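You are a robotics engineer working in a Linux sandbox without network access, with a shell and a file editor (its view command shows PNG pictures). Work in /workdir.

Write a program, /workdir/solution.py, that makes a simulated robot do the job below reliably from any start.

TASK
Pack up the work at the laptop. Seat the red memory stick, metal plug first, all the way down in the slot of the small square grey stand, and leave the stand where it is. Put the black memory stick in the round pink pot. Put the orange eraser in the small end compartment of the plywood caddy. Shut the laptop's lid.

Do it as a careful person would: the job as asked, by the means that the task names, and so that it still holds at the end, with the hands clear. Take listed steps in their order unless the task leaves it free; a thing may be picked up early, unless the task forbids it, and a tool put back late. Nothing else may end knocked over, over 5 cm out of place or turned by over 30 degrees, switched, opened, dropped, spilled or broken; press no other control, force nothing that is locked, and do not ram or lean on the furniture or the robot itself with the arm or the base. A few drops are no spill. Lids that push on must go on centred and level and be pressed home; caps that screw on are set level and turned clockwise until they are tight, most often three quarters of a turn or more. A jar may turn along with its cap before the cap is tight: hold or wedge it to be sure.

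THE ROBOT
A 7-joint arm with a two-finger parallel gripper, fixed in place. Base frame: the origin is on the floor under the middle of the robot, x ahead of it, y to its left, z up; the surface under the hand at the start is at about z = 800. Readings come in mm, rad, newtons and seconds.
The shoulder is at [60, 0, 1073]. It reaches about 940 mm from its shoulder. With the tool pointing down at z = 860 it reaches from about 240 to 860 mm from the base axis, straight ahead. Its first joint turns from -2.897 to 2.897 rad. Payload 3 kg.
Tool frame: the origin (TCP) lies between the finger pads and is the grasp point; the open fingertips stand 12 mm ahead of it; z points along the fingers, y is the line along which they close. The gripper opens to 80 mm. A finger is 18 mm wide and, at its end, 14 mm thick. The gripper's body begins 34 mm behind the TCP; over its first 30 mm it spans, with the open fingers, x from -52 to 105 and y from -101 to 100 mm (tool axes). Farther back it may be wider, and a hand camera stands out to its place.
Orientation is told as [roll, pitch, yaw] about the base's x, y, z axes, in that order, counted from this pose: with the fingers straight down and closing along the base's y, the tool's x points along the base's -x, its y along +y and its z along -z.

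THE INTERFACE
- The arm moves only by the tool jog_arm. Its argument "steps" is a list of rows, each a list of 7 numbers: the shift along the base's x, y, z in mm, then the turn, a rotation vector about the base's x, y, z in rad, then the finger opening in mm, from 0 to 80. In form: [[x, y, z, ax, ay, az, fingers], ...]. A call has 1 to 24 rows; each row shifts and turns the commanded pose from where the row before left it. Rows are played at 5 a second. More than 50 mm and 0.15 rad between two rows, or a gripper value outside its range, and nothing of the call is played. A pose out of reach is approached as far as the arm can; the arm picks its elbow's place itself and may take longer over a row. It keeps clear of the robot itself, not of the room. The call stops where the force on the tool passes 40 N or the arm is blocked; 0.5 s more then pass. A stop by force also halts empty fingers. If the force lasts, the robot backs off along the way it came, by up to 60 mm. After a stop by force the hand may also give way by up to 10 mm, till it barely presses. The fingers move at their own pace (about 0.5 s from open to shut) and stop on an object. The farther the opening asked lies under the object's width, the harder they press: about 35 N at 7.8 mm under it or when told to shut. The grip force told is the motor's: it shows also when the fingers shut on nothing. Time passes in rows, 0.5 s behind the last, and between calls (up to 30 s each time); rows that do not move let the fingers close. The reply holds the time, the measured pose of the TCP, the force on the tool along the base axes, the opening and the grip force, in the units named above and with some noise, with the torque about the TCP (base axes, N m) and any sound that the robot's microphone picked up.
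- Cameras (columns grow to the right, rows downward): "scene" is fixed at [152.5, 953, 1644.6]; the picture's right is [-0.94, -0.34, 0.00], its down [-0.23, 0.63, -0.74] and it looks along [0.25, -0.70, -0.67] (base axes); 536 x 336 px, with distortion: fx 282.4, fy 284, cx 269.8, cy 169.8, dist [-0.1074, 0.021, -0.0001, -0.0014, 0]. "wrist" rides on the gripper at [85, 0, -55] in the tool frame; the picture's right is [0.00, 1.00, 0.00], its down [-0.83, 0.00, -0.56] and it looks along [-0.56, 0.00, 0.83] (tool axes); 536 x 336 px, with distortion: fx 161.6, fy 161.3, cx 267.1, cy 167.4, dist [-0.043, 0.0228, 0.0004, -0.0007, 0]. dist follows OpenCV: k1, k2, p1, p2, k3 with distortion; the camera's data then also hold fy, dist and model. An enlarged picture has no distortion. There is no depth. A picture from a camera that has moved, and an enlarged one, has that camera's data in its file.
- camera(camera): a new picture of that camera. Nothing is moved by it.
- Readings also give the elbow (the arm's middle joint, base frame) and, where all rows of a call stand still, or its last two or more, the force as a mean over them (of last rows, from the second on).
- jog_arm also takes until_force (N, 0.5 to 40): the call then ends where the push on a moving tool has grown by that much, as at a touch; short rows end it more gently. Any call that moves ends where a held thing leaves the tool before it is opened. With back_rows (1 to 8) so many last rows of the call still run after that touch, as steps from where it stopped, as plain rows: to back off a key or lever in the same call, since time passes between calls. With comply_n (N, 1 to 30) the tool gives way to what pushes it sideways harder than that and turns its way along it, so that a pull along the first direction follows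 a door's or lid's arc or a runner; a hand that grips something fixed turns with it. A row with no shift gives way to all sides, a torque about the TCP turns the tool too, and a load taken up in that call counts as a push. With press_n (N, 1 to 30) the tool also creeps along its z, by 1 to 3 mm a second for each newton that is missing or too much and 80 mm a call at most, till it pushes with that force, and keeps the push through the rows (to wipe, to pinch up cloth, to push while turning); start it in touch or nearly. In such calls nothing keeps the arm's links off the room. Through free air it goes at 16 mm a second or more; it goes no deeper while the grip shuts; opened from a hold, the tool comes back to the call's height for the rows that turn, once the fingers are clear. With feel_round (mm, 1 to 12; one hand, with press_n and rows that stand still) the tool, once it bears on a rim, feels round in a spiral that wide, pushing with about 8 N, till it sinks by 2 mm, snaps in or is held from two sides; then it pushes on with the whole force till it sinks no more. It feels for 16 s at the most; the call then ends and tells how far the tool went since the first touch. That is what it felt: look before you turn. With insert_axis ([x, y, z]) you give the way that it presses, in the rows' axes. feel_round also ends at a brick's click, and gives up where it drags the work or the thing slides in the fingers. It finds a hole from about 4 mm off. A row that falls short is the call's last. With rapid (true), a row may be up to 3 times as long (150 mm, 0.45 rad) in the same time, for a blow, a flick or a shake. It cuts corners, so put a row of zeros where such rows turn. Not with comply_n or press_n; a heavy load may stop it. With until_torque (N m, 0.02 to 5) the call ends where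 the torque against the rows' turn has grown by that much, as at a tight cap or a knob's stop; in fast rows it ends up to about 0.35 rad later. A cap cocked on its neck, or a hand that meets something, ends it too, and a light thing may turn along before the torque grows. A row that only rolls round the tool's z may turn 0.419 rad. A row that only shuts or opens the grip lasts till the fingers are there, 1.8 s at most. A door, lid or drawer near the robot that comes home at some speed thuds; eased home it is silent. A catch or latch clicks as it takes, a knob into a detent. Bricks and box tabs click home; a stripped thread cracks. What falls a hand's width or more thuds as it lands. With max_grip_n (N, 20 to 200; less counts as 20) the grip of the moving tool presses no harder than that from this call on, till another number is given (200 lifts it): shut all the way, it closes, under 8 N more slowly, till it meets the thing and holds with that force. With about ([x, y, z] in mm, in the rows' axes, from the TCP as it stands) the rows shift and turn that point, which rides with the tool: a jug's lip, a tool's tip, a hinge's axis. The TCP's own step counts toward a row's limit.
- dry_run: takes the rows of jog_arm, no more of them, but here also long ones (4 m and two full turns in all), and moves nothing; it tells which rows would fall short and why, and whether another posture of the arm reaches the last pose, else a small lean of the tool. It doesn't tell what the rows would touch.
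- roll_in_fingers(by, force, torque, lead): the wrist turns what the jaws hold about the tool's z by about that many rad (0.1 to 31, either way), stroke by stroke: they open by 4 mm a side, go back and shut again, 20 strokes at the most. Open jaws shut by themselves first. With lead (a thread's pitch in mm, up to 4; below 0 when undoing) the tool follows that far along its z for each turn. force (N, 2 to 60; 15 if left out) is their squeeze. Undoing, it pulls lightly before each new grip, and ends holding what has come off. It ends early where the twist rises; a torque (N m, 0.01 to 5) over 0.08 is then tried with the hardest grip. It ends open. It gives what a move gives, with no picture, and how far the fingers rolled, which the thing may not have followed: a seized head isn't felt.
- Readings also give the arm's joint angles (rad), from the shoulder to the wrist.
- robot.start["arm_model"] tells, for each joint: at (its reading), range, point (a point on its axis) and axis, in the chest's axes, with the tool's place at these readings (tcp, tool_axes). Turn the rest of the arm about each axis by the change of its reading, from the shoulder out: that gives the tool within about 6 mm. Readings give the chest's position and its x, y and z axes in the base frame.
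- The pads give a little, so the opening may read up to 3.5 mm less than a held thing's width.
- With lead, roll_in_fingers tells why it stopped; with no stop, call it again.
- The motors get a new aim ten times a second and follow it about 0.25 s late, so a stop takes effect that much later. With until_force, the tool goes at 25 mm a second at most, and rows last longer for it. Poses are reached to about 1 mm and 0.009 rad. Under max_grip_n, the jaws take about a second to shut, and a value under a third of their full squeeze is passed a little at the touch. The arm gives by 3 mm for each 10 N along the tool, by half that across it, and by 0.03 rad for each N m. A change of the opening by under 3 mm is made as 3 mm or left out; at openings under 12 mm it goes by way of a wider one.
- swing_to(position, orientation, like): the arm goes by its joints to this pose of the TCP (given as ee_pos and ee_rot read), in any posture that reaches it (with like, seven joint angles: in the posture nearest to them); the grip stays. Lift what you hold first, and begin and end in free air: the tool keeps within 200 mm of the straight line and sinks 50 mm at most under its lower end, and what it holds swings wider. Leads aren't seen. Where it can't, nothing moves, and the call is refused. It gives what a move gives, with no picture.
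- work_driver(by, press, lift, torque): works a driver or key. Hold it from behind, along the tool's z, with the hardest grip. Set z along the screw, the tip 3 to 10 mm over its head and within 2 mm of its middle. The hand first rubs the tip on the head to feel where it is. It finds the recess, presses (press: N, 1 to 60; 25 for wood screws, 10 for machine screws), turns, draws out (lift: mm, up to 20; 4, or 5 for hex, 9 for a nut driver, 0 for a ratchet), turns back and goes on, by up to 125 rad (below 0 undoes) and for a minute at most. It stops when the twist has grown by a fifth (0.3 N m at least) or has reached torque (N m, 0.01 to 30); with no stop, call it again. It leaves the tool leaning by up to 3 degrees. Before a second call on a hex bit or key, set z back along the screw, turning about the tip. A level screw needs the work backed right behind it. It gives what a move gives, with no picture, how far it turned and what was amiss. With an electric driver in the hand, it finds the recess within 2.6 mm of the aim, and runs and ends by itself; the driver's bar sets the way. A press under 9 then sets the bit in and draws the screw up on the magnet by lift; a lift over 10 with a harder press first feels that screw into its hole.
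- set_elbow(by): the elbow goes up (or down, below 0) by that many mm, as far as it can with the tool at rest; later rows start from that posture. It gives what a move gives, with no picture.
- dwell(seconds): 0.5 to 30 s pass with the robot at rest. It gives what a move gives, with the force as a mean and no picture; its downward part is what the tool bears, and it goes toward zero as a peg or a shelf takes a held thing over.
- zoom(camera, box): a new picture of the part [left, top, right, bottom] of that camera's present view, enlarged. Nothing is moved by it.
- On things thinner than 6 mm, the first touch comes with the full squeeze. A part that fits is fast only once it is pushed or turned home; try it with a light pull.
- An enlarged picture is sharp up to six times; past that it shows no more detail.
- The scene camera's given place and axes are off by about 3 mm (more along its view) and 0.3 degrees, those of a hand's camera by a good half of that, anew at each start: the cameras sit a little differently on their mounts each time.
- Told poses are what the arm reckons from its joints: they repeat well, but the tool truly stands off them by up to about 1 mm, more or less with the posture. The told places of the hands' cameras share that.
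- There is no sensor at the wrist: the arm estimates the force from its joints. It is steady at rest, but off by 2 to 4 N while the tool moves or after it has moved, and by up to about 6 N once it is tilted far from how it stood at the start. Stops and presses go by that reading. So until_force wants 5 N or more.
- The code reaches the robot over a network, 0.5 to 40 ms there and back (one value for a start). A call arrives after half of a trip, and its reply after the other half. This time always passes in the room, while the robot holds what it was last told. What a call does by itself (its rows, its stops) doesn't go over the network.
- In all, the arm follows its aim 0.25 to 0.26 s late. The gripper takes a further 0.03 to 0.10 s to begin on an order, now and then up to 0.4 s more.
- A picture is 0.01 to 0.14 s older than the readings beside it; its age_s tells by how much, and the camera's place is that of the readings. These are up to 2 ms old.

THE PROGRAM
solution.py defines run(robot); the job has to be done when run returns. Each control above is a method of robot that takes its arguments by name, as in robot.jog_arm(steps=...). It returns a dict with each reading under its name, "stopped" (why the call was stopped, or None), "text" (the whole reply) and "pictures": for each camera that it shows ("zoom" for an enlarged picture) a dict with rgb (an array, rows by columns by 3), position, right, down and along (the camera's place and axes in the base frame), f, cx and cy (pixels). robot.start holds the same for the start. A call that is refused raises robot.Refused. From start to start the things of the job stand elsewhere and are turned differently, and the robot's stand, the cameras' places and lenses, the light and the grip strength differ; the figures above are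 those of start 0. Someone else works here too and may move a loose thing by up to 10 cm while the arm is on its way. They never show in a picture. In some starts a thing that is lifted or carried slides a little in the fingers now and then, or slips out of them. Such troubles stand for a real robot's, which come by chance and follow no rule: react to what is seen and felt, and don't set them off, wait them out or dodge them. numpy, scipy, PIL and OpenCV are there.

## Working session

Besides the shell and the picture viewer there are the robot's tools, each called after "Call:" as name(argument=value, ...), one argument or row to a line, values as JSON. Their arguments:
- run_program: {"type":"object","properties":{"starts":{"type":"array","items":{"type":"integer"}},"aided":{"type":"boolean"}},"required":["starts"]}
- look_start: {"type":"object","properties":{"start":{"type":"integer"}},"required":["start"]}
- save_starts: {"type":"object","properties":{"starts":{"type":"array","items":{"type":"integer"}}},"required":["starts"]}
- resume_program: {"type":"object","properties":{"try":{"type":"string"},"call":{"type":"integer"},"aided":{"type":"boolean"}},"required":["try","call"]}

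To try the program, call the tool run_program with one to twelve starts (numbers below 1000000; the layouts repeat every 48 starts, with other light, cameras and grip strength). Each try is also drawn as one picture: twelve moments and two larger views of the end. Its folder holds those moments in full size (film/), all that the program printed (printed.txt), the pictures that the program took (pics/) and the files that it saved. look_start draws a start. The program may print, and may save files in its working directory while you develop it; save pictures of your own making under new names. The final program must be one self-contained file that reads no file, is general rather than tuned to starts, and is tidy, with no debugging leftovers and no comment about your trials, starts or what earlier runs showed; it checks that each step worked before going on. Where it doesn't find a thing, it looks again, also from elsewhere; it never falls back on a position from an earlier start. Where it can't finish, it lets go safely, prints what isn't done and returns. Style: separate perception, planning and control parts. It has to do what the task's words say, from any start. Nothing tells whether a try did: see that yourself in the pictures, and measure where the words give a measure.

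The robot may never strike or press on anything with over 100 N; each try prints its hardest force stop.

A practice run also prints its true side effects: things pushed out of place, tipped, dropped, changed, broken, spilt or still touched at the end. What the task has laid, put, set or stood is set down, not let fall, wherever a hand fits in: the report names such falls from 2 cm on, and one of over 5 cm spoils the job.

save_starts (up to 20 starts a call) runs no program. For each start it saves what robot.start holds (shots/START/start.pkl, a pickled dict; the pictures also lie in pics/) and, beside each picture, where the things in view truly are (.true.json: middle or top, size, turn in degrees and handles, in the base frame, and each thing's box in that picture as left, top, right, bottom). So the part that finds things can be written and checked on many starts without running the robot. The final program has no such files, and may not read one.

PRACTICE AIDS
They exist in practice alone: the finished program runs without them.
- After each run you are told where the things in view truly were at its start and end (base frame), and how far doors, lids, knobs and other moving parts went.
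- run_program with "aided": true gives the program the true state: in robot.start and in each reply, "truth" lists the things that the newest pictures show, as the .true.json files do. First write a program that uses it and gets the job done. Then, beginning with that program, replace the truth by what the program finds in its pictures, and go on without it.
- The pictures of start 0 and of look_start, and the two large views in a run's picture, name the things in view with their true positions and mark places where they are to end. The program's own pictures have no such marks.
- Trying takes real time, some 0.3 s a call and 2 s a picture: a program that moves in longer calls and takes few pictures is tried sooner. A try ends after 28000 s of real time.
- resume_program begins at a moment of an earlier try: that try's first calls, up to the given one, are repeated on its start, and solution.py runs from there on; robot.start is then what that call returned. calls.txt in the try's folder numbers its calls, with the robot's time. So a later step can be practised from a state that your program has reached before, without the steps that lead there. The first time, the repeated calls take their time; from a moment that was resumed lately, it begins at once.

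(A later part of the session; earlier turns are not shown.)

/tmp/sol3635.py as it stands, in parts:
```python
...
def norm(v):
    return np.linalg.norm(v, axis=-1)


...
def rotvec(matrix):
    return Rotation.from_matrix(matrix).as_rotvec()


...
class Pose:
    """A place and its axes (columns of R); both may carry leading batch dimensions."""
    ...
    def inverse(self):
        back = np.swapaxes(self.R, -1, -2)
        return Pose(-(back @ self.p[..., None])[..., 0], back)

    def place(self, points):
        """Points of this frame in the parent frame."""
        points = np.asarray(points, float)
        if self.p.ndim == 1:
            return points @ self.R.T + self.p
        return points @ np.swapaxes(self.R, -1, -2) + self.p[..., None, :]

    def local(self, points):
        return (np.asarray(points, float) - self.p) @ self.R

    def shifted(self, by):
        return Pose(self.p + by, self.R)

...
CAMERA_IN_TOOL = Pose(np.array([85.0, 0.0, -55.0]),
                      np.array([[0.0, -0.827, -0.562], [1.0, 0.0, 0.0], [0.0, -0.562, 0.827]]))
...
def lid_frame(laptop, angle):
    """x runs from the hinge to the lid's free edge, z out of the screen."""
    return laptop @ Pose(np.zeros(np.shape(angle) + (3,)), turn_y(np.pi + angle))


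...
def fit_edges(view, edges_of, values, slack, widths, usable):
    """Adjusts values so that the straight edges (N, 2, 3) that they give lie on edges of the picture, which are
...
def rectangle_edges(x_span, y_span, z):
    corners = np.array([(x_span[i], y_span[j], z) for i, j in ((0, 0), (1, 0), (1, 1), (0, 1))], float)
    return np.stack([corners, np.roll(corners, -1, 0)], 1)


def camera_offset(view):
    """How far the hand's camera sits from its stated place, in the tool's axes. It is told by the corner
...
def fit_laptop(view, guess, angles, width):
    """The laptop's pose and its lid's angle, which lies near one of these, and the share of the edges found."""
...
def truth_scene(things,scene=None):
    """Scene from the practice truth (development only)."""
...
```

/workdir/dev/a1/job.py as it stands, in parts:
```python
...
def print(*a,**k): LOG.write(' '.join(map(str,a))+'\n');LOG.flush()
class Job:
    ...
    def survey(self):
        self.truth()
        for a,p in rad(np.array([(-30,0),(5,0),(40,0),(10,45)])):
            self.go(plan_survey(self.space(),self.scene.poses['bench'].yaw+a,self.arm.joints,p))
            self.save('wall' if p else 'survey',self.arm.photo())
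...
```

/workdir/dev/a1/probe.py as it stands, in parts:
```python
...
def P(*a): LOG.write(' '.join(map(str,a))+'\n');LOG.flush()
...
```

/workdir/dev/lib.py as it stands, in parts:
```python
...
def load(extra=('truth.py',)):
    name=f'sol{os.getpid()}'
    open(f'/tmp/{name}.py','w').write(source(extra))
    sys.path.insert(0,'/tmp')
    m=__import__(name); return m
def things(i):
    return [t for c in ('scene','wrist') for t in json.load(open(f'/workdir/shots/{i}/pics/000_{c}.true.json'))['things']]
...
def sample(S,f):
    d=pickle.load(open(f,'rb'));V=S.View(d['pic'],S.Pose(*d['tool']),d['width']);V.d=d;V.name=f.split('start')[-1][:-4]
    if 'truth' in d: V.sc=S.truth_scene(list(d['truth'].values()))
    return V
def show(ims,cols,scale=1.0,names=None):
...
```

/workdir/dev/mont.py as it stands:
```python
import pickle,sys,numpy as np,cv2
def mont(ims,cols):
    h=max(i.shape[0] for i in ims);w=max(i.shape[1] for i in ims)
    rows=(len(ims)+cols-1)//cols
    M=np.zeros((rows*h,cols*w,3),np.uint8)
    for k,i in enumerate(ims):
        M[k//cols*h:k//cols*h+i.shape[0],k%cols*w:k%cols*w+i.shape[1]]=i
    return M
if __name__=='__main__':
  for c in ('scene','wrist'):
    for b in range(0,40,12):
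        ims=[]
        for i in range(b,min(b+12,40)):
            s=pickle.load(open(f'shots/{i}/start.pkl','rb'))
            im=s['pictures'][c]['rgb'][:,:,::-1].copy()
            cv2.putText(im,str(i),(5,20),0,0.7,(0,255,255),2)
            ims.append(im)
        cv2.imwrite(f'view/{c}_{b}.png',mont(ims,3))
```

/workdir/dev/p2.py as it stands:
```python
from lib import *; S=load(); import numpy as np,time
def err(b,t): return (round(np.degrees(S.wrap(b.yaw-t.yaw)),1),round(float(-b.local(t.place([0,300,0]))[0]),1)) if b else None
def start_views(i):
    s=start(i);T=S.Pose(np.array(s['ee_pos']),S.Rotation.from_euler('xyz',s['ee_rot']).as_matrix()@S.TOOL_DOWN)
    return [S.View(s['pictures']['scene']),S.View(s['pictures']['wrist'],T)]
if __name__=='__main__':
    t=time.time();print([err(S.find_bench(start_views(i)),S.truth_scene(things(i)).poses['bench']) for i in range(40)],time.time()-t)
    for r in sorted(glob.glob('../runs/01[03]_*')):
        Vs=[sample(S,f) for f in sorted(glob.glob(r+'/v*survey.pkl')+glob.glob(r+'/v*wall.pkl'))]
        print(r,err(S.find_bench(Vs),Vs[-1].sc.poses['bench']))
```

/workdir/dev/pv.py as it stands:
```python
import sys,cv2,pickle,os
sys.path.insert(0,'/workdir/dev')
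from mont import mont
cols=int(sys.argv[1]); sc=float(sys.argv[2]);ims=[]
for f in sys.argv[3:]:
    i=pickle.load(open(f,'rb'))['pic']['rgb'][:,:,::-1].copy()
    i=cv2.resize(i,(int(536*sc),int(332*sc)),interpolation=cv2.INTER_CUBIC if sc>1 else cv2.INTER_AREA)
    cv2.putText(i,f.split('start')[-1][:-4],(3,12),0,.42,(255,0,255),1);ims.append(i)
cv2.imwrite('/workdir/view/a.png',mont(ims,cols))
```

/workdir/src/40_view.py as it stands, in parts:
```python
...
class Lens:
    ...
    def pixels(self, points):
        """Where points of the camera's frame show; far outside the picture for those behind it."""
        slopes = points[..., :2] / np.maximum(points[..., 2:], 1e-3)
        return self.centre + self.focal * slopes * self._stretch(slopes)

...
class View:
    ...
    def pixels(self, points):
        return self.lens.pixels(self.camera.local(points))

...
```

View /workdir/view/a.png

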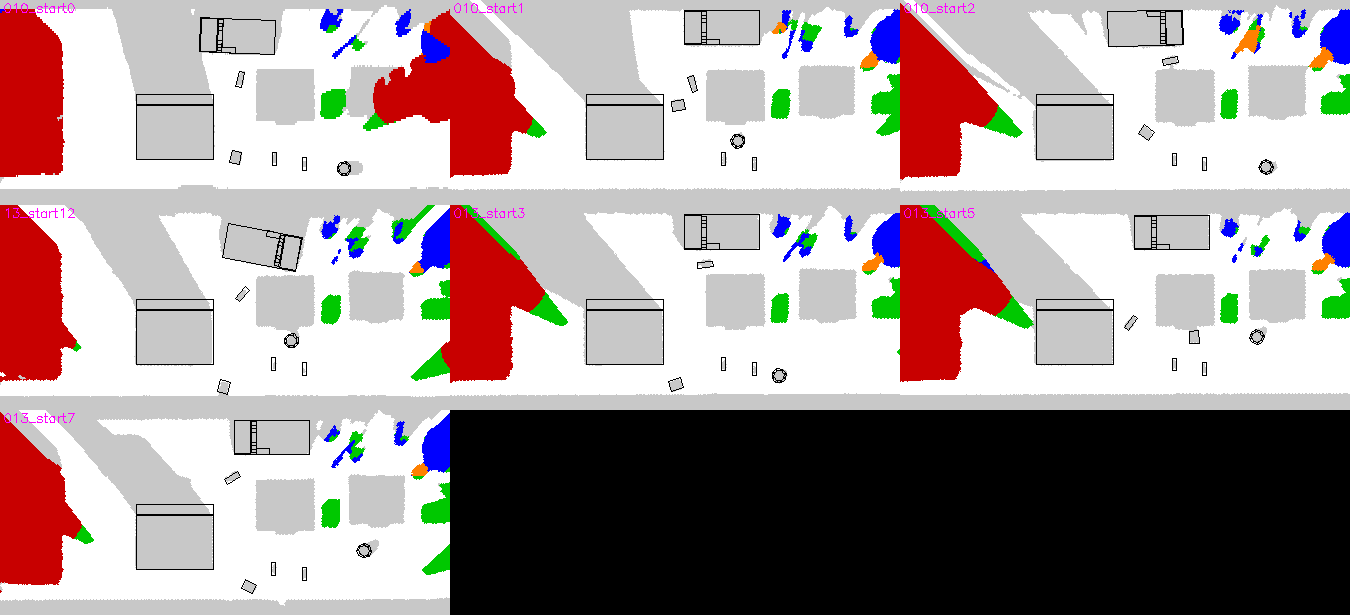

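```bash
cd /workdir && ls runs/013_*/*hover* runs/013_*/*touch* runs/010_*/*hover* 2>/dev/null | wc -l; python3 dev/pv.py 3 0.9 runs/013_start3/v0*hover.pkl runs/013_start7/v015_hover.pkl runs/013_start7/v016_touch.pkl runs/013_start7/v021_seated.pkl $(ls runs/013_start5/*hover.pkl | head -2) $(ls runs/013_start12/*hover.pkl | head -1) runs/013_start7/v012_held_red.pkl runs/013_start7/v007_held_red.pkl runs/013_start7/v031_held_black.pkl runs/013_start7/v042_held_eraser.pkl; cat runs/013_start5/log.txt | grep try | cut -c1-170 | head -20
```

```text
51
[63] try (0, 0) err [ 1.  -0.3 -0. ] 5 z 12.5 [-0.2  0.1  2.9] true [ 0.  0. 33.] 1 -138.0 -138.0
[66] try (0, 0) err [ 0.  0. -0.] 0 z 12.4 [0.5 0.2 1.2] true [-0.04935534  1.41335206 33.        ] 1 -138.0 -137.0
[73] try (0, 0.6) err [-0.9 -0.2 -0. ] 5 z 12.3 [-1.2 -2.5  7.1] true [-0.04935534  1.41335206 33.        ] 1 -138.0 -137.0
[80] try (0, -0.6) err [-0.3 -0.3 -0. ] 5 z 12.6 [-0.3 -0.1  0.7] true [ 0.04935534 -1.41335206 33.        ] 1 -138.0 -137.0
[87] try (0.6, 0) err [-0.2  1.  -0. ] 5 z 12.4 [1.1 0.2 3. ] true [ 0.68199836  0.7313537  33.        ] 1 -138.0 -137.0
[93] try (-0.6, 0) err [ 0.1 -0.7 -0. ] 5 z 12.3 [-0.5  0.3  1.7] true [-1.41335206 -0.04935534 33.        ] 1 -138.0 -137.0
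[97] try (0.6, 0.6) err [ 0.1 -0.  -0. ] 2 z 12.3 [1.1 0.2 0.4] true [ 0.  0. 33.] 1 -138.0 -138.0
[101] try (-0.6, 0.6) err [-0.2  0.1 -0. ] 2 z 12.6 [ 0.1 -0.2  1.5] true [-1.48628965  1.33826121 33.        ] 1 -138.0 -138.0
[108] try (0.6, -0.6) err [ 0.1 -0.4 -0. ] 5 z 12.3 [-0.3  1.   0.5] true [ 0.66913061  0.74314483 33.        ] 1 -138.0 -138.0
[115] try (-0.6, -0.6) err [ 0.7 -0.6 -0. ] 5 z 12.5 [ 1.4 -0.3  1.9] true [-0.66913061 -0.74314483 33.        ] 1 -138.0 -138.0
[122] try (0, 1.2) err [-1.4 -0.7 -0. ] 5 z 12.3 [ 0.4 -0.2  1.8] true [-0.07401422  1.41227543 33.        ] 1 -138.0 -138.0
[129] try (0, -1.2) err [-0.1  0.3 -0. ] 5 z 12.5 [ 0.7 -0.7  2.4] true [ 0.07401422 -1.41227543 33.        ] 1 -138.0 -138.0
[135] try (1.2, 0) err [ 0.1 -0.5 -0. ] 5 z 12.2 [ 1.2 -0.2  0.6] true [ 0.66913061  0.74314483 33.        ] 1 -138.0 -138.0
[142] try (-1.2, 0) err [ 0.2  0.1 -0. ] 5 z 12.3 [-1.  -0.3  1.4] true [-2.15542026  0.59511639 33.        ] 1 -138.0 -138.0
```

View /workdir/view/a.png

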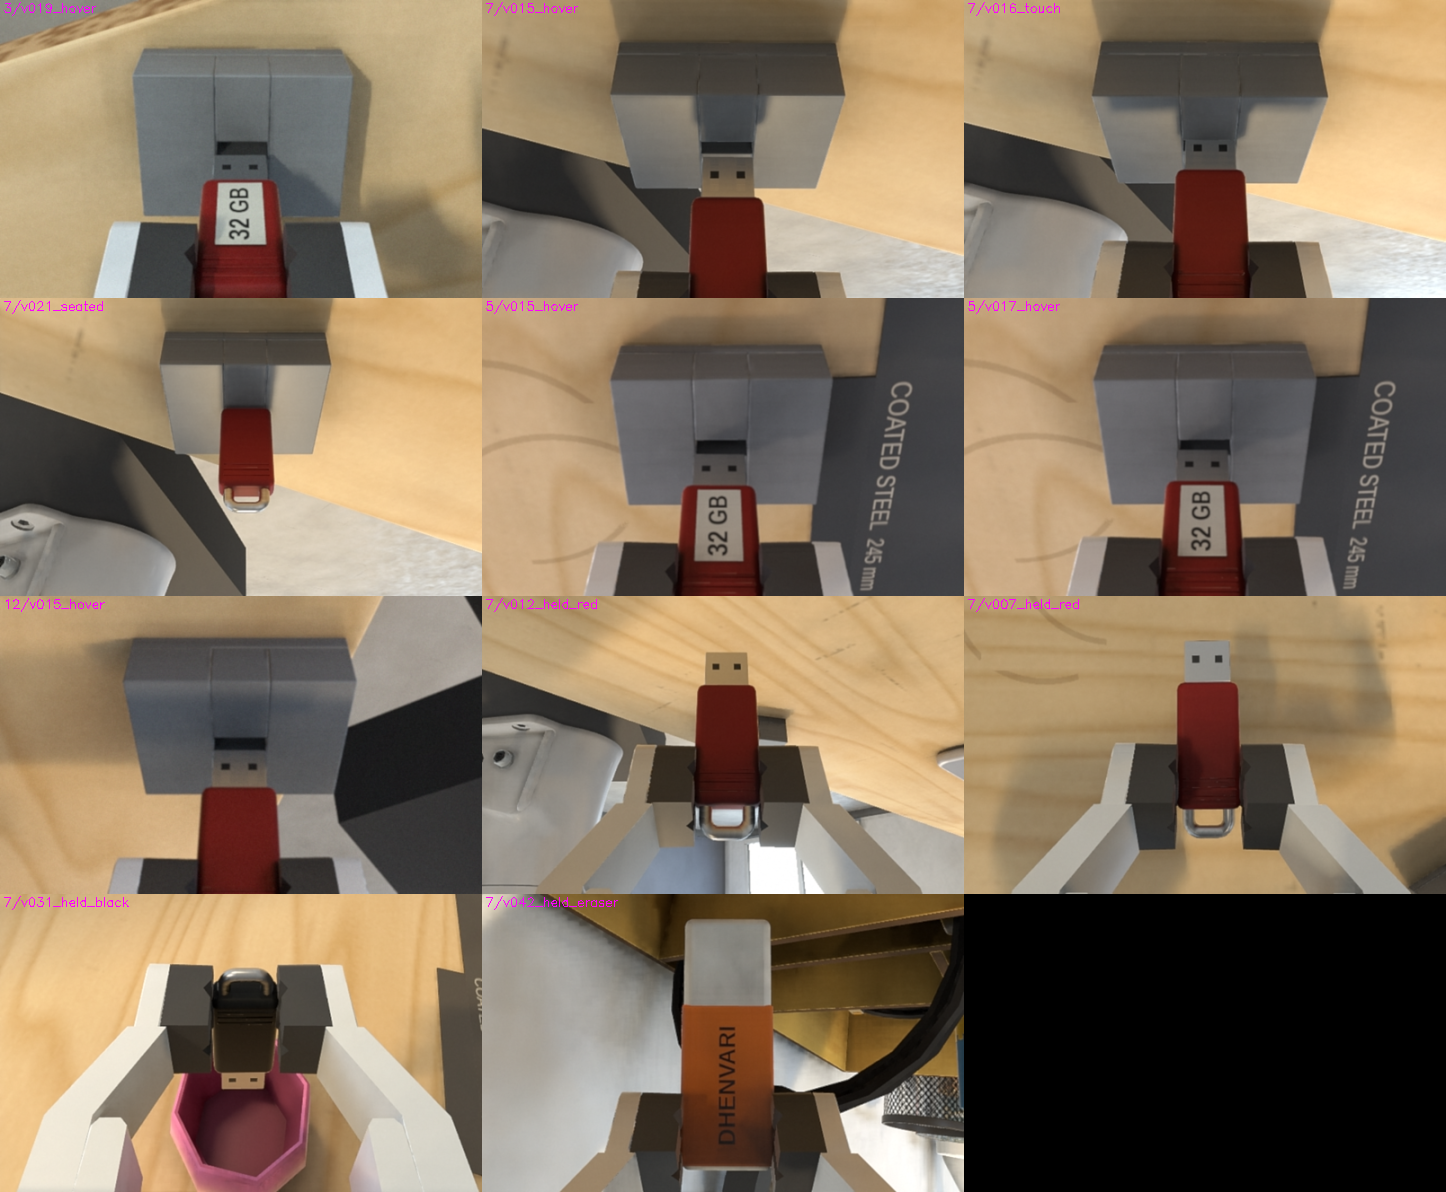

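```bash
cd /workdir/dev && export OMP_NUM_THREADS=1 OPENBLAS_NUM_THREADS=1 && cat > p10.py <<'E'
from lib import *; S=load(); import numpy as np,cv2
ims=[];names=[]
for r in sorted(glob.glob('../runs/013_*')):
    sv=[sample(S,f) for f in sorted(glob.glob(r+'/v*survey.pkl')+glob.glob(r+'/v*wall.pkl'))]
    off=np.median([S.camera_offset(v) for v in sv],0)
    for f in sorted(glob.glob(r+'/v*held_red.pkl'))[-4:]:
        V=sample(S,f);V.camera=V.camera.shifted(V.tool.R@off);n,p,R,w=V.d['load'];P=V.tool@S.Pose(p,R)
        up=np.sign(P.local(V.camera.p)[2])
        x,y=np.meshgrid(np.arange(31,11,-.05),np.arange(-9,9,.05),indexing='ij')
        im=V.sample(V.rgb,P.place(np.stack([x,y,0*x+2.25*up],-1))).astype(np.uint8)
        g=im.mean(-1);c=P.local(V.camera.p)
        # holes
        sq=cv2.blur(g,(30,30));k=np.unravel_index(sq[60:240,90:170].argmin(),(180,80));k=(k[0]+60,k[1]+90)
        k2=np.unravel_index(sq[60:240,190:270].argmin(),(180,80));k2=(k2[0]+60,k2[1]+190)
        def cen(k):
            pt=np.s_[k[0]-40:k[0]+40,k[1]-40:k[1]+40];m=g[pt]<(sq[k]+np.median(g[pt]))/2
            return x[pt][m].mean(),y[pt][m].mean(),np.sqrt(m.sum())*.05
        a,b=cen(k),cen(k2)
        prof=im[:,100:260].mean(1).astype(float);d=np.linalg.norm(np.gradient(cv2.GaussianBlur(prof,(0,0),2),axis=0),axis=1);tip=x[20+d[20:k[0]-40].argmax(),0] if k[0]>62 else 0
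        print(V.name,'holes',np.round(a,2),np.round(b,2),'apart %.2f tip %.2f from tip %.2f'%(b[1]-a[1],tip,tip-(a[0]+b[0])/2),'cam',c.round(0))
        ims.append(im);names.append(V.name)
show(ims,8,.45,names)
E
python3 p10.py
```

```text
12/v007_held_red holes [21.42 -3.01  1.82] [21.36  2.92  1.82] apart 5.93 tip 26.00 from tip 4.61 cam [  6.  -1. 108.]
12/v008_held_red holes [21.91 -3.57  1.8 ] [21.89  2.37  1.79] apart 5.94 tip 26.80 from tip 4.90 cam [  6.  -1. 108.]
12/v012_held_red holes [21.93 -4.06  1.79] [21.96  1.89  1.8 ] apart 5.95 tip 26.80 from tip 4.85 cam [-51.  -2.  91.]
12/v013_held_red holes [22.41 -4.22  1.8 ] [22.44  1.76  1.79] apart 5.98 tip 27.10 from tip 4.68 cam [-51.  -1.  91.]
3/v011_held_red holes [19.41 -4.06  2.11] [18.79  1.34  2.28] apart 5.39 tip 27.60 from tip 8.50 cam [-107.    1.   26.]
3/v012_held_red holes [18.69  0.05  2.54] [21.8   4.48  2.41] apart 4.43 tip 26.10 from tip 5.86 cam [-106.   -0.   26.]
3/v016_held_red holes [21.03 -3.51  1.8 ] [21.04  2.36  1.76] apart 5.87 tip 25.80 from tip 4.77 cam [-80.  -0. -72.]
3/v017_held_red holes [21.7  -3.38  1.81] [21.68  2.52  1.78] apart 5.90 tip 26.45 from tip 4.76 cam [-80.  -0. -73.]
5/v007_held_red holes [29.02 -1.98  2.83] [29.04  1.73  2.8 ] apart 3.71 tip 0.00 from tip -29.03 cam [-109.    1.   27.]
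5/v008_held_red holes [18.72  0.36  2.75] [18.81  2.21  2.49] apart 1.85 tip 25.50 from tip 6.73 cam [-110.    2.   27.]
5/v012_held_red holes [23.04 -1.92  1.82] [22.98  4.06  1.79] apart 5.99 tip 27.95 from tip 4.94 cam [-68.   2. -86.]
5/v013_held_red holes [23.25 -1.91  1.82] [23.19  4.06  1.8 ] apart 5.97 tip 28.20 from tip 4.98 cam [-68.   2. -86.]
7/v007_held_red holes [22.52 -4.39  1.86] [22.48  1.58  1.88] apart 5.97 tip 27.60 from tip 5.10 cam [  6.  -1. 112.]
7/v008_held_red holes [23.17 -3.53  1.89] [23.13  2.39  1.9 ] apart 5.92 tip 29.85 from tip 6.70 cam [  6.   0. 111.]
7/v012_held_red holes [22.35 -4.09  1.84] [22.37  1.87  1.87] apart 5.96 tip 27.10 from tip 4.74 cam [-36.  -0.  99.]
7/v013_held_red holes [22.08 -3.94  1.82] [22.11  2.01  1.86] apart 5.96 tip 26.85 from tip 4.76 cam [-37.   0.  99.]
```

View /workdir/view/a.png

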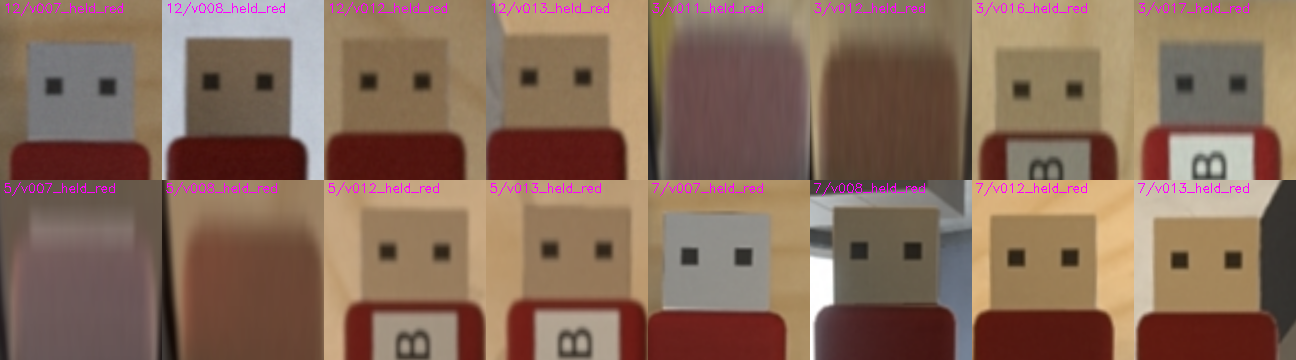

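```bash
cd /workdir && grep -h -B1 -A1 "held off\|STOP" runs/01[0-3]_*/log.txt | cut -c1-220 | head -30; cd dev; python3 - <<'E'
from lib import *; S=load(); import numpy as np
for f in sorted(glob.glob('../runs/013_start12/v01[1-6]*.pkl'))+sorted(glob.glob('../runs/013_start12/v00[1-4]*.pkl')):
    V=sample(S,f);c=V.tool.inverse()@V.camera
    print(V.name,c.p.round(2),np.degrees(S.rotvec(c.R@S.CAMERA_IN_TOOL.R.T)).round(2),V.d['pic'].get('age_s'))
print({k:v for k,v in V.d['pic'].items() if k!='rgb'})
E
grep -m3 zoom ../runs/013_start12/calls.txt; tail -2 ../runs/013_start12/calls.txt | cut -c1-200
```

```text
  REFUSED [ 2.29  0.73 -1.72  2.74  0.79  1.16 -0.68] [ 2.68  1.32 -2.12  2.8   0.97  1.51 -0.96] [329.2 128.9 880.4] [ 306.  179. 1009.] gap [60. 60. 60. 60. 60. 60. 60. 60. 60. 60. 60.]
  STOP swing_to the force on the tool passed its limit at 40 N (the readings are from after the stop); the commanded pose is now the measured one [-0.6, -1.6, 0.5]
  extra {'stops so far': '1, the hardest at 40 N'}
--
[74] push 32 [0.3 0.3 1. ] [ 0.9  0.5 -2. ] [ 0.  0. 22.]
  STOP jog_arm stopped in row 12: the force on the tool passed its limit at 40 N (the readings are from after the stop); the commanded pose is now the measured one [0.2, -0.5, -1.6]
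  extra {'stops so far': '1, the hardest at 40 N'}
--
  extra {'stops so far': '1, the hardest at 40 N'}
  STOP jog_arm stopped in row 3: the held thing left the tool; the commanded pose is now the measured one [0.8, 1.2, -0.5]
  extra {'stops so far': '1, the hardest at 40 N'}
[108] held off [-3.7  0.5 45.4] tilt 90 w 0.0
[108] NOWAY black it slipped
--
  extra {'stops so far': '1, the hardest at 40 N'}
[162] held off [ 0.7 -0.   4. ] tilt 1 w 20.9
  extra {'stops so far': '1, the hardest at 40 N'}
12/v011_near_red [ 84.83   0.44 -54.7 ] [ 0.04 -0.09  0.07] 0.048
12/v012_held_red [ 84.62   0.54 -54.89] [ 0.   -0.12  0.07] 0.048
12/v013_held_red [ 85.1    0.42 -54.67] [-0.11 -0.19 -0.01] 0.044
12/v014_near_stand [ 85.1    0.42 -54.67] [-0.13 -0.19 -0.02] 0.03
12/v015_hover [ 85.11   0.69 -54.86] [-0.08 -0.04  0.09] 0.039
12/v016_touch [ 84.93   0.61 -54.93] [-0.11 -0.04  0.01] 0.043
12/v001_survey [ 85.34  -0.4  -54.92] [0.04 0.16 0.03] 0.037
12/v002_survey [ 8.574e+01 -3.000e-02 -5.513e+01] [-0.03  0.02  0.09] 0.026
12/v003_survey [ 85.67   0.32 -54.83] [-0.03 -0.05  0.05] 0.021
12/v004_wall [ 85.36  -0.31 -55.47] [-0.05  0.09  0.06] 0.023
{'position': array([ 293.5,  333. , 1189.5]), 'right': array([-0.8206,  0.5716,  0.0028]), 'down': array([0.1111, 0.1546, 0.9818]), 'along': array([ 0.5607,  0.8058, -0.1904]), 'f': 161.6, 'cx': 267.1, 'cy': 167.4, 'fy': 161.3, 'dist': array([-0.043 ,  0.0228,  0.0004, -0.0007,  0.    ]), 'model': 'radial', 'age_s': 0.023}
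12 10.4 s zoom
17 18.0 s zoom
21 22.8 s zoom
207 229.7 s swing_to
208 229.7 s zoom
```

```bash
cd /workdir/dev && export OMP_NUM_THREADS=1 OPENBLAS_NUM_THREADS=1 && python3 - <<'E'
from p2 import *
A=[]
for i in range(40):
    V=start_views(i)[1];c=V.tool.inverse()@V.camera;A.append(np.r_[c.p,np.degrees(S.rotvec(c.R@S.CAMERA_IN_TOOL.R.T)),V.lens.focal[0],S.truth_scene(things(i)).lid_angle*57.3])
A=np.array(A);print(A.mean(0).round(2),A.std(0).round(2),A.min(0).round(1),A.max(0).round(1))
E
grep -h "push\|heard\|pressed\|try" ../runs/013_start{3,7,12}/log.txt | cut -c1-130; python3 pv.py 3 0.8 ../runs/013_start{3,5,12}/*look_laptop.pkl ../runs/013_start{3,5,12}/*after_laptop.pkl ../runs/013_start{3,7,12}/*after_pot.pkl ../runs/013_start{3,7,12}/*after_caddy.pkl
```

```text
[ 8.5080e+01  0.0000e+00 -5.4790e+01  0.0000e+00 -1.0000e-02  1.0000e-02
  1.6160e+02  1.0001e+02] [0.45 0.49 0.18 0.06 0.06 0.06 0.   0.  ] [ 8.440e+01 -9.000e-01 -5.520e+01 -1.000e-01 -2.000e-01 -1.000e-01
  1.616e+02  1.000e+02] [ 8.590e+01  7.000e-01 -5.440e+01  1.000e-01  1.000e-01  1.000e-01
  1.616e+02  1.000e+02]
[75] try (0, 0) err [-0.1 -0.1 -0. ] 1 z 9.6 [-0.1  0.3  2.2] true [-0.89100652  0.4539905  31.        ] 0 -63.0 117.0
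[77] push 12 [0.2 0.3 6.2] [-0.8  0.4  2.7] [ 0.  0. 27.]
  extra {'heard': 'snap'}
[80] push 22 [-0.2  0.3  0.9] [-0.8  0.2  1.9] [ 0. -1. 22.]
[83] push 32 [-0.   0.2  1. ] [-0.7  0.2  0.8] [ 0.  0. 22.]
[86] push 39 [ 1.4  0.6 -3.3] [-5.  -0.7 32.4] [ 1.  0. 22.]
[231] pressed [566.  -50.4 827.3] [-1.1 -0.1  1.1]
[66] try (0, 0) err [ 0.  0. -0.] 0 z 8.8 [ 0.9 -1.1  4.9] true [ 0.  0. 30.] 0 -17.0 163.0
[68] push 12 [0.5 0.7 5.9] [-0.3  0.2  4.8] [ 1.  0. 27.]
  extra {'heard': 'snap'}
[71] push 22 [0.6 0.7 1. ] [ 0.   0.3 -0.4] [ 1.  0. 22.]
[74] push 32 [0.3 0.3 1. ] [ 0.9  0.5 -2. ] [ 0.  0. 22.]
[77] push 39 [0.4 0.5 0.9] [ 0.2 -0.5 -1.6] [ 0.  0. 22.]
[224] pressed [531.7  55.1 827.5] [-0.7  2.1  1.6]
[60] try (0, 0) err [ 0.   0.1 -0. ] 5 z 12.2 [-5.3 -4.3  9.5] true [ 0.  0. 33.] 0 -121.0 59.0
[62] try (0, 0) err [ 0.  0. -0.] 0 z 12.3 [-1.4 -2.2  2.2] true [ 0.51503807 -0.8571673  33.        ] 0 -121.0 59.0
[69] try (0, 0.6) err [ 0.2 -0.3 -0. ] 5 z 12.1 [-1.8 -3.8  6.9] true [ 0.8571673   0.51503807 33.        ] 0 -121.0 59.0
[76] try (0, -0.6) err [-0.1 -0.3 -0. ] 5 z 12.1 [-2.9 -1.9  1.1] true [ 0.  0. 33.] 0 -121.0 59.0
[82] try (0.6, 0) err [-0.2  0.8 -0. ] 5 z 12.0 [-1.5 -2.5  1.4] true [ 1.37220538 -0.34212923 33.        ] 0 -121.0 59.0
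[87] try (-0.6, 0) err [-0.1  0.1 -0. ] 4 z 12.0 [-1.1 -0.5  2.8] true [ 0.  0. 33.] 1 -121.0 59.0
[94] try (0.6, 0.6) err [ 0.3  0.4 -0. ] 5 z 12.0 [-2.2 -1.7  1.7] true [-0.8571673  -0.51503807 33.        ] 1 -121.0 59.0
[97] try (-0.6, 0.6) err [-0.1  0.1 -0. ] 1 z 12.0 [-2.5 -1.4  1. ] true [-0.51503807  0.8571673  33.        ] 1 -121.0 59.0
[104] try (0.6, -0.6) err [ 0.1  0.2 -0. ] 5 z 9.6 [-2.7 -1.3  3.6] true [ 0.  0. 31.] 1 -121.0 59.0
[107] push 12 [1.3 2.  5.6] [-1.4 -1.3  3. ] [ 1.  0. 27.]
  extra {'heard': 'snap'}
[110] push 22 [0.7 2.  0.9] [-1.5 -0.2  2.1] [ 0.  1. 22.]
[112] push 32 [1.  2.2 0.8] [-1.   0.3  1.8] [ 1.  0. 22.]
[115] push 39 [1.  2.2 0.7] [-1.1 -2.   2.6] [ 1.  0. 22.]
[225] pressed [531.3 126.  827.4] [-1.6 -2.3  3.5]
```

View /workdir/view/a.png

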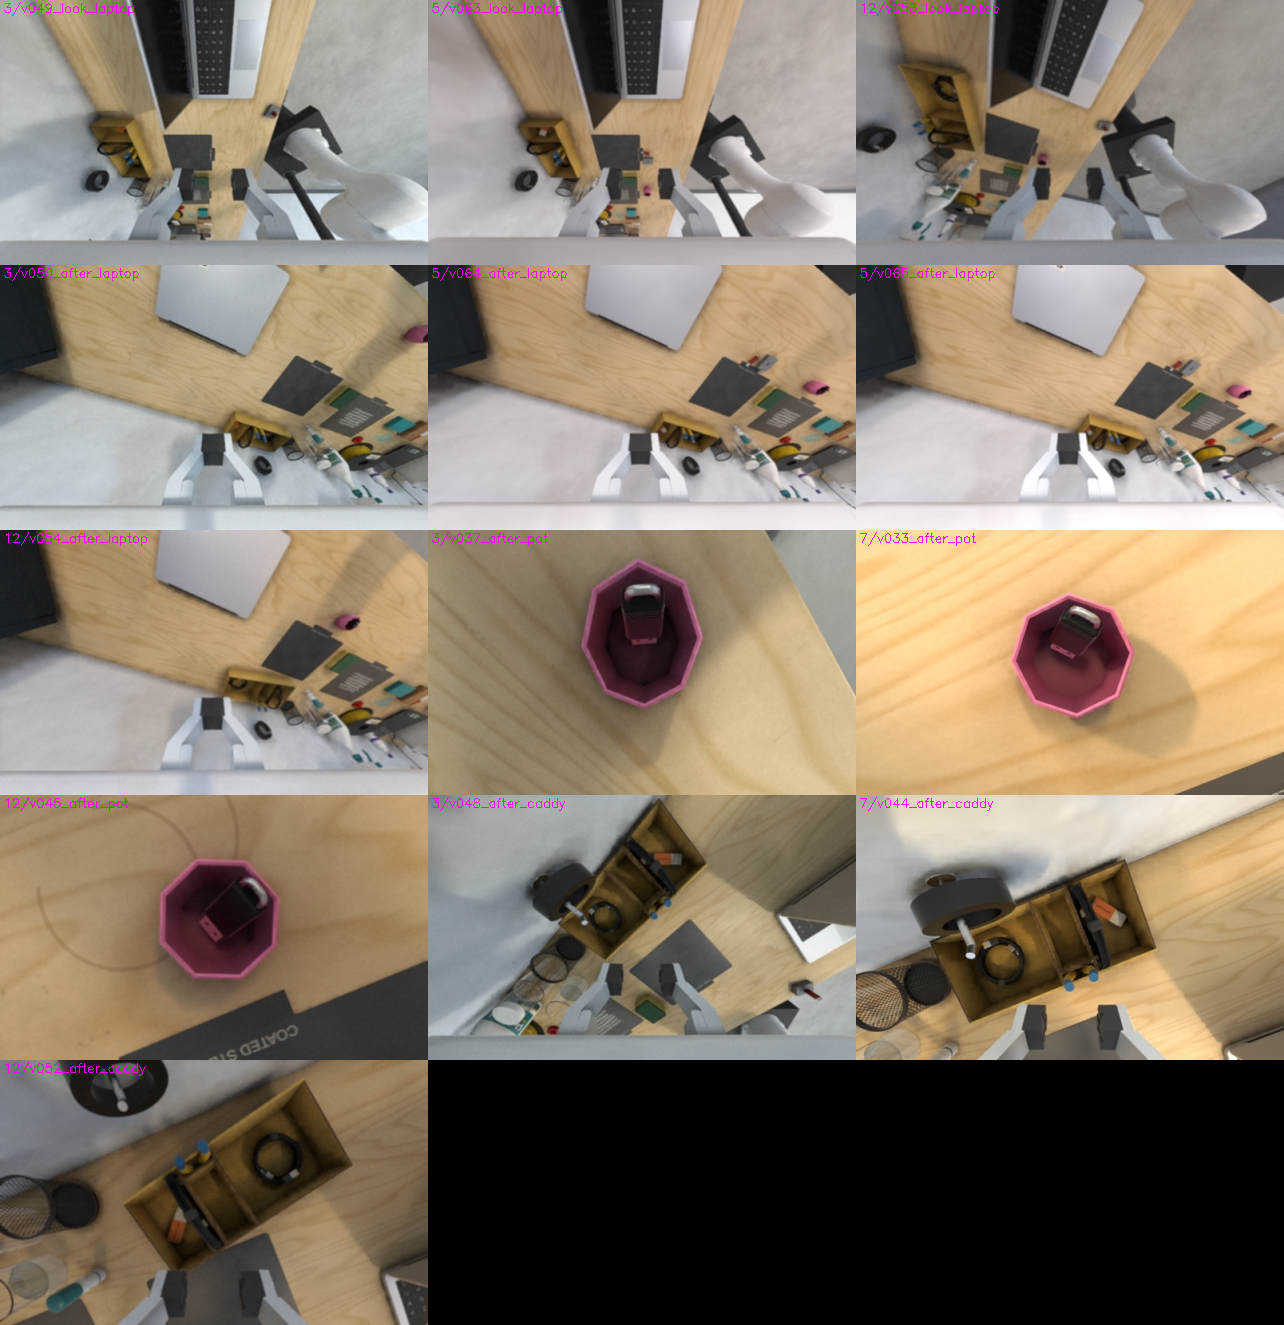

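```bash
cd /workdir/dev && export OMP_NUM_THREADS=1 OPENBLAS_NUM_THREADS=1 && cat > p11.py <<'E'
from lib import *; S=load(); import numpy as np,cv2
ims=[];names=[]
for r in sorted(glob.glob('../runs/01[03]_*')):
    sv=[sample(S,f) for f in sorted(glob.glob(r+'/v*survey.pkl')+glob.glob(r+'/v*wall.pkl'))]
    off=np.median([S.camera_offset(v) for v in sv],0)
    V=sv[0];V.camera=V.camera.shifted(V.tool.R@off);L=V.sc.poses['laptop']
    p,a,sh=S.fit_laptop(V,L,np.radians(np.arange(60,131,2)),15)
    print(V.name,L.local(p.p).round(1),np.degrees(p.yaw-L.yaw).round(1),np.degrees(a).round(1),round(sh,2),L.local(V.camera.p).round())
    if len(ims)<2 and '013' in r:
        im=cv2.resize(V.rgb,None,fx=4,fy=4,interpolation=cv2.INTER_CUBIC)
        E=S.lid_frame(L,np.radians(100)).place(S.rectangle_edges((20,218),(-155,155),-2)[:3]);pts=(E[:,0]+np.linspace(0,1,15)[:,None,None]*(E[:,1]-E[:,0])).reshape(-1,3)
        px=(V.pixels(pts)+.5)*4-.5
        for q in px: cv2.circle(im,tuple(q.round().astype(int)),2,(255,0,0),-1)
        lo=np.maximum(px.min(0)-40,0).astype(int);hi=(px.max(0)+40).astype(int)
        ims.append(im[lo[1]:hi[1],lo[0]:hi[0]]);names.append(V.name)
show(ims,2,1,names)
E
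python3 p11.py
```

```text
0/v001_survey [ 1.9 -1.8  0. ] 0.1 98.8 0.79 [-278.  -69.  395.]
1/v001_survey [-0.9  0.5  0. ] 0.5 94.1 0.82 [-297.  187.  395.]
2/v001_survey [-2.3 -1.7  0. ] 0.1 94.3 0.86 [-293.  287.  392.]
12/v001_survey [-0.8  0.5  0. ] 0.4 91.5 0.72 [-380.  105.  390.]
3/v001_survey [-0.7 -3.8  0. ] -0.4 94.3 0.82 [-282.  256.  390.]
5/v001_survey [-1.2 -3.3  0. ] -0.3 94.3 0.79 [-283.  307.  393.]
7/v001_survey [1.9 0.9 0. ] 0.7 93.7 0.79 [-332.  155.  394.]
```

View /workdir/view/a.png

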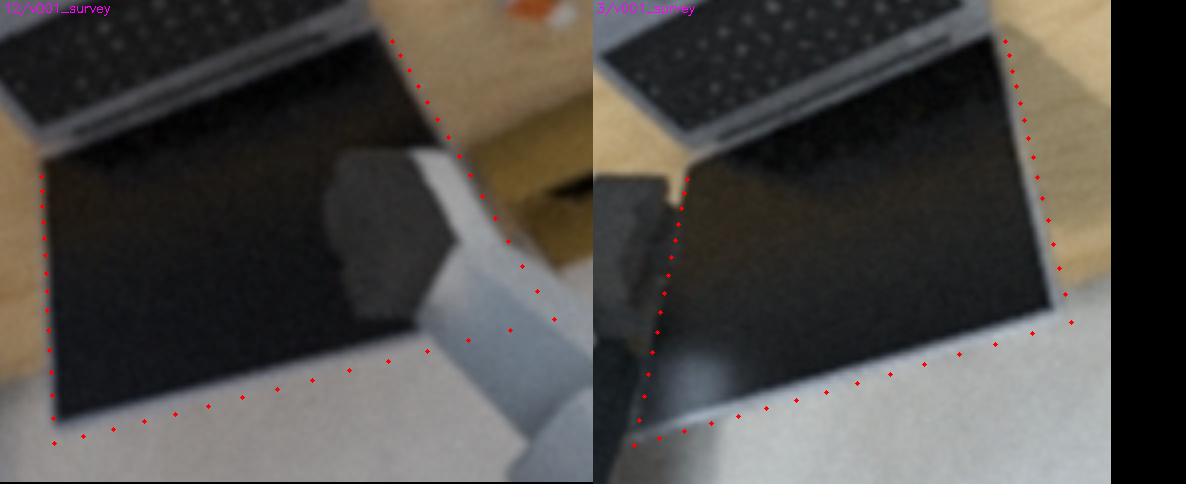

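```bash
cd /workdir/dev && export OMP_NUM_THREADS=1 OPENBLAS_NUM_THREADS=1 && cat > p11.py <<'E'
from lib import *; S=load(); import numpy as np,cv2
for r in sorted(glob.glob('../runs/01[03]_*')):
    sv=[sample(S,f) for f in sorted(glob.glob(r+'/v*survey.pkl')+glob.glob(r+'/v*wall.pkl'))]
    off=np.median([S.camera_offset(v) for v in sv],0)
    for V in [sv[0]]+[sample(S,f) for f in glob.glob(r+'/v*look_laptop.pkl')]:
        V.camera=V.camera.shifted(V.tool.R@off);L=V.sc.poses['laptop'];F=S.lid_frame(L,np.radians(100))
        v,sh=S.fit_edges(V,lambda v:F.place(S.rectangle_edges((20,v[0]),(-v[1],v[1]),2)[:3]),np.array([210.,152]),np.array([20.,20]),[3,2,2],V.unblocked)
        print(V.name,v.round(1),round(sh,2))
E
python3 p11.py; python3 - <<'E'
from lib import *
print([t for t in things(3) if 'laptop' in t['name']])
E
```

```text
0/v001_survey [211.6 150.1] 0.89
1/v001_survey [209.7 149.6] 0.83
1/v020_look_laptop [212.8 148.7] 0.72
2/v001_survey [209.4 149. ] 0.89
2/v017_look_laptop [212.5 150.2] 0.92
12/v001_survey [208.2 150. ] 0.67
12/v053_look_laptop [211.4 151.1] 0.5
3/v001_survey [210.4 147.3] 0.67
3/v049_look_laptop [212.3 150.8] 0.56
5/v001_survey [209.9 147.5] 0.67
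5/v063_look_laptop [212.2 149.1] 0.56
7/v001_survey [211.1 151.8] 0.69
7/v045_look_laptop [211.1 149.3] 0.53
[{'name': 'laptop lid', 'centre': [720.0, 103.0, 919.0], 'handles': [[733.0, 116.0, 1026.0]], 'moves': 'turns', 'axis': [-0.71, 0.71, 0.0], 'pivot': [706.0, 89.0, 812.0], 'now': 100.0, 'shut_open': [0.0, 125.0], 'box': [303, 199, 346, 348]}, {'name': 'laptop lid', 'centre': [720.0, 103.0, 919.0], 'handles': [[733.0, 116.0, 1026.0]], 'moves': 'turns', 'axis': [-0.71, 0.71, 0.0], 'pivot': [706.0, 89.0, 812.0], 'now': 100.0, 'shut_open': [0.0, 125.0], 'box': [163, 180, 216, 277]}]
```

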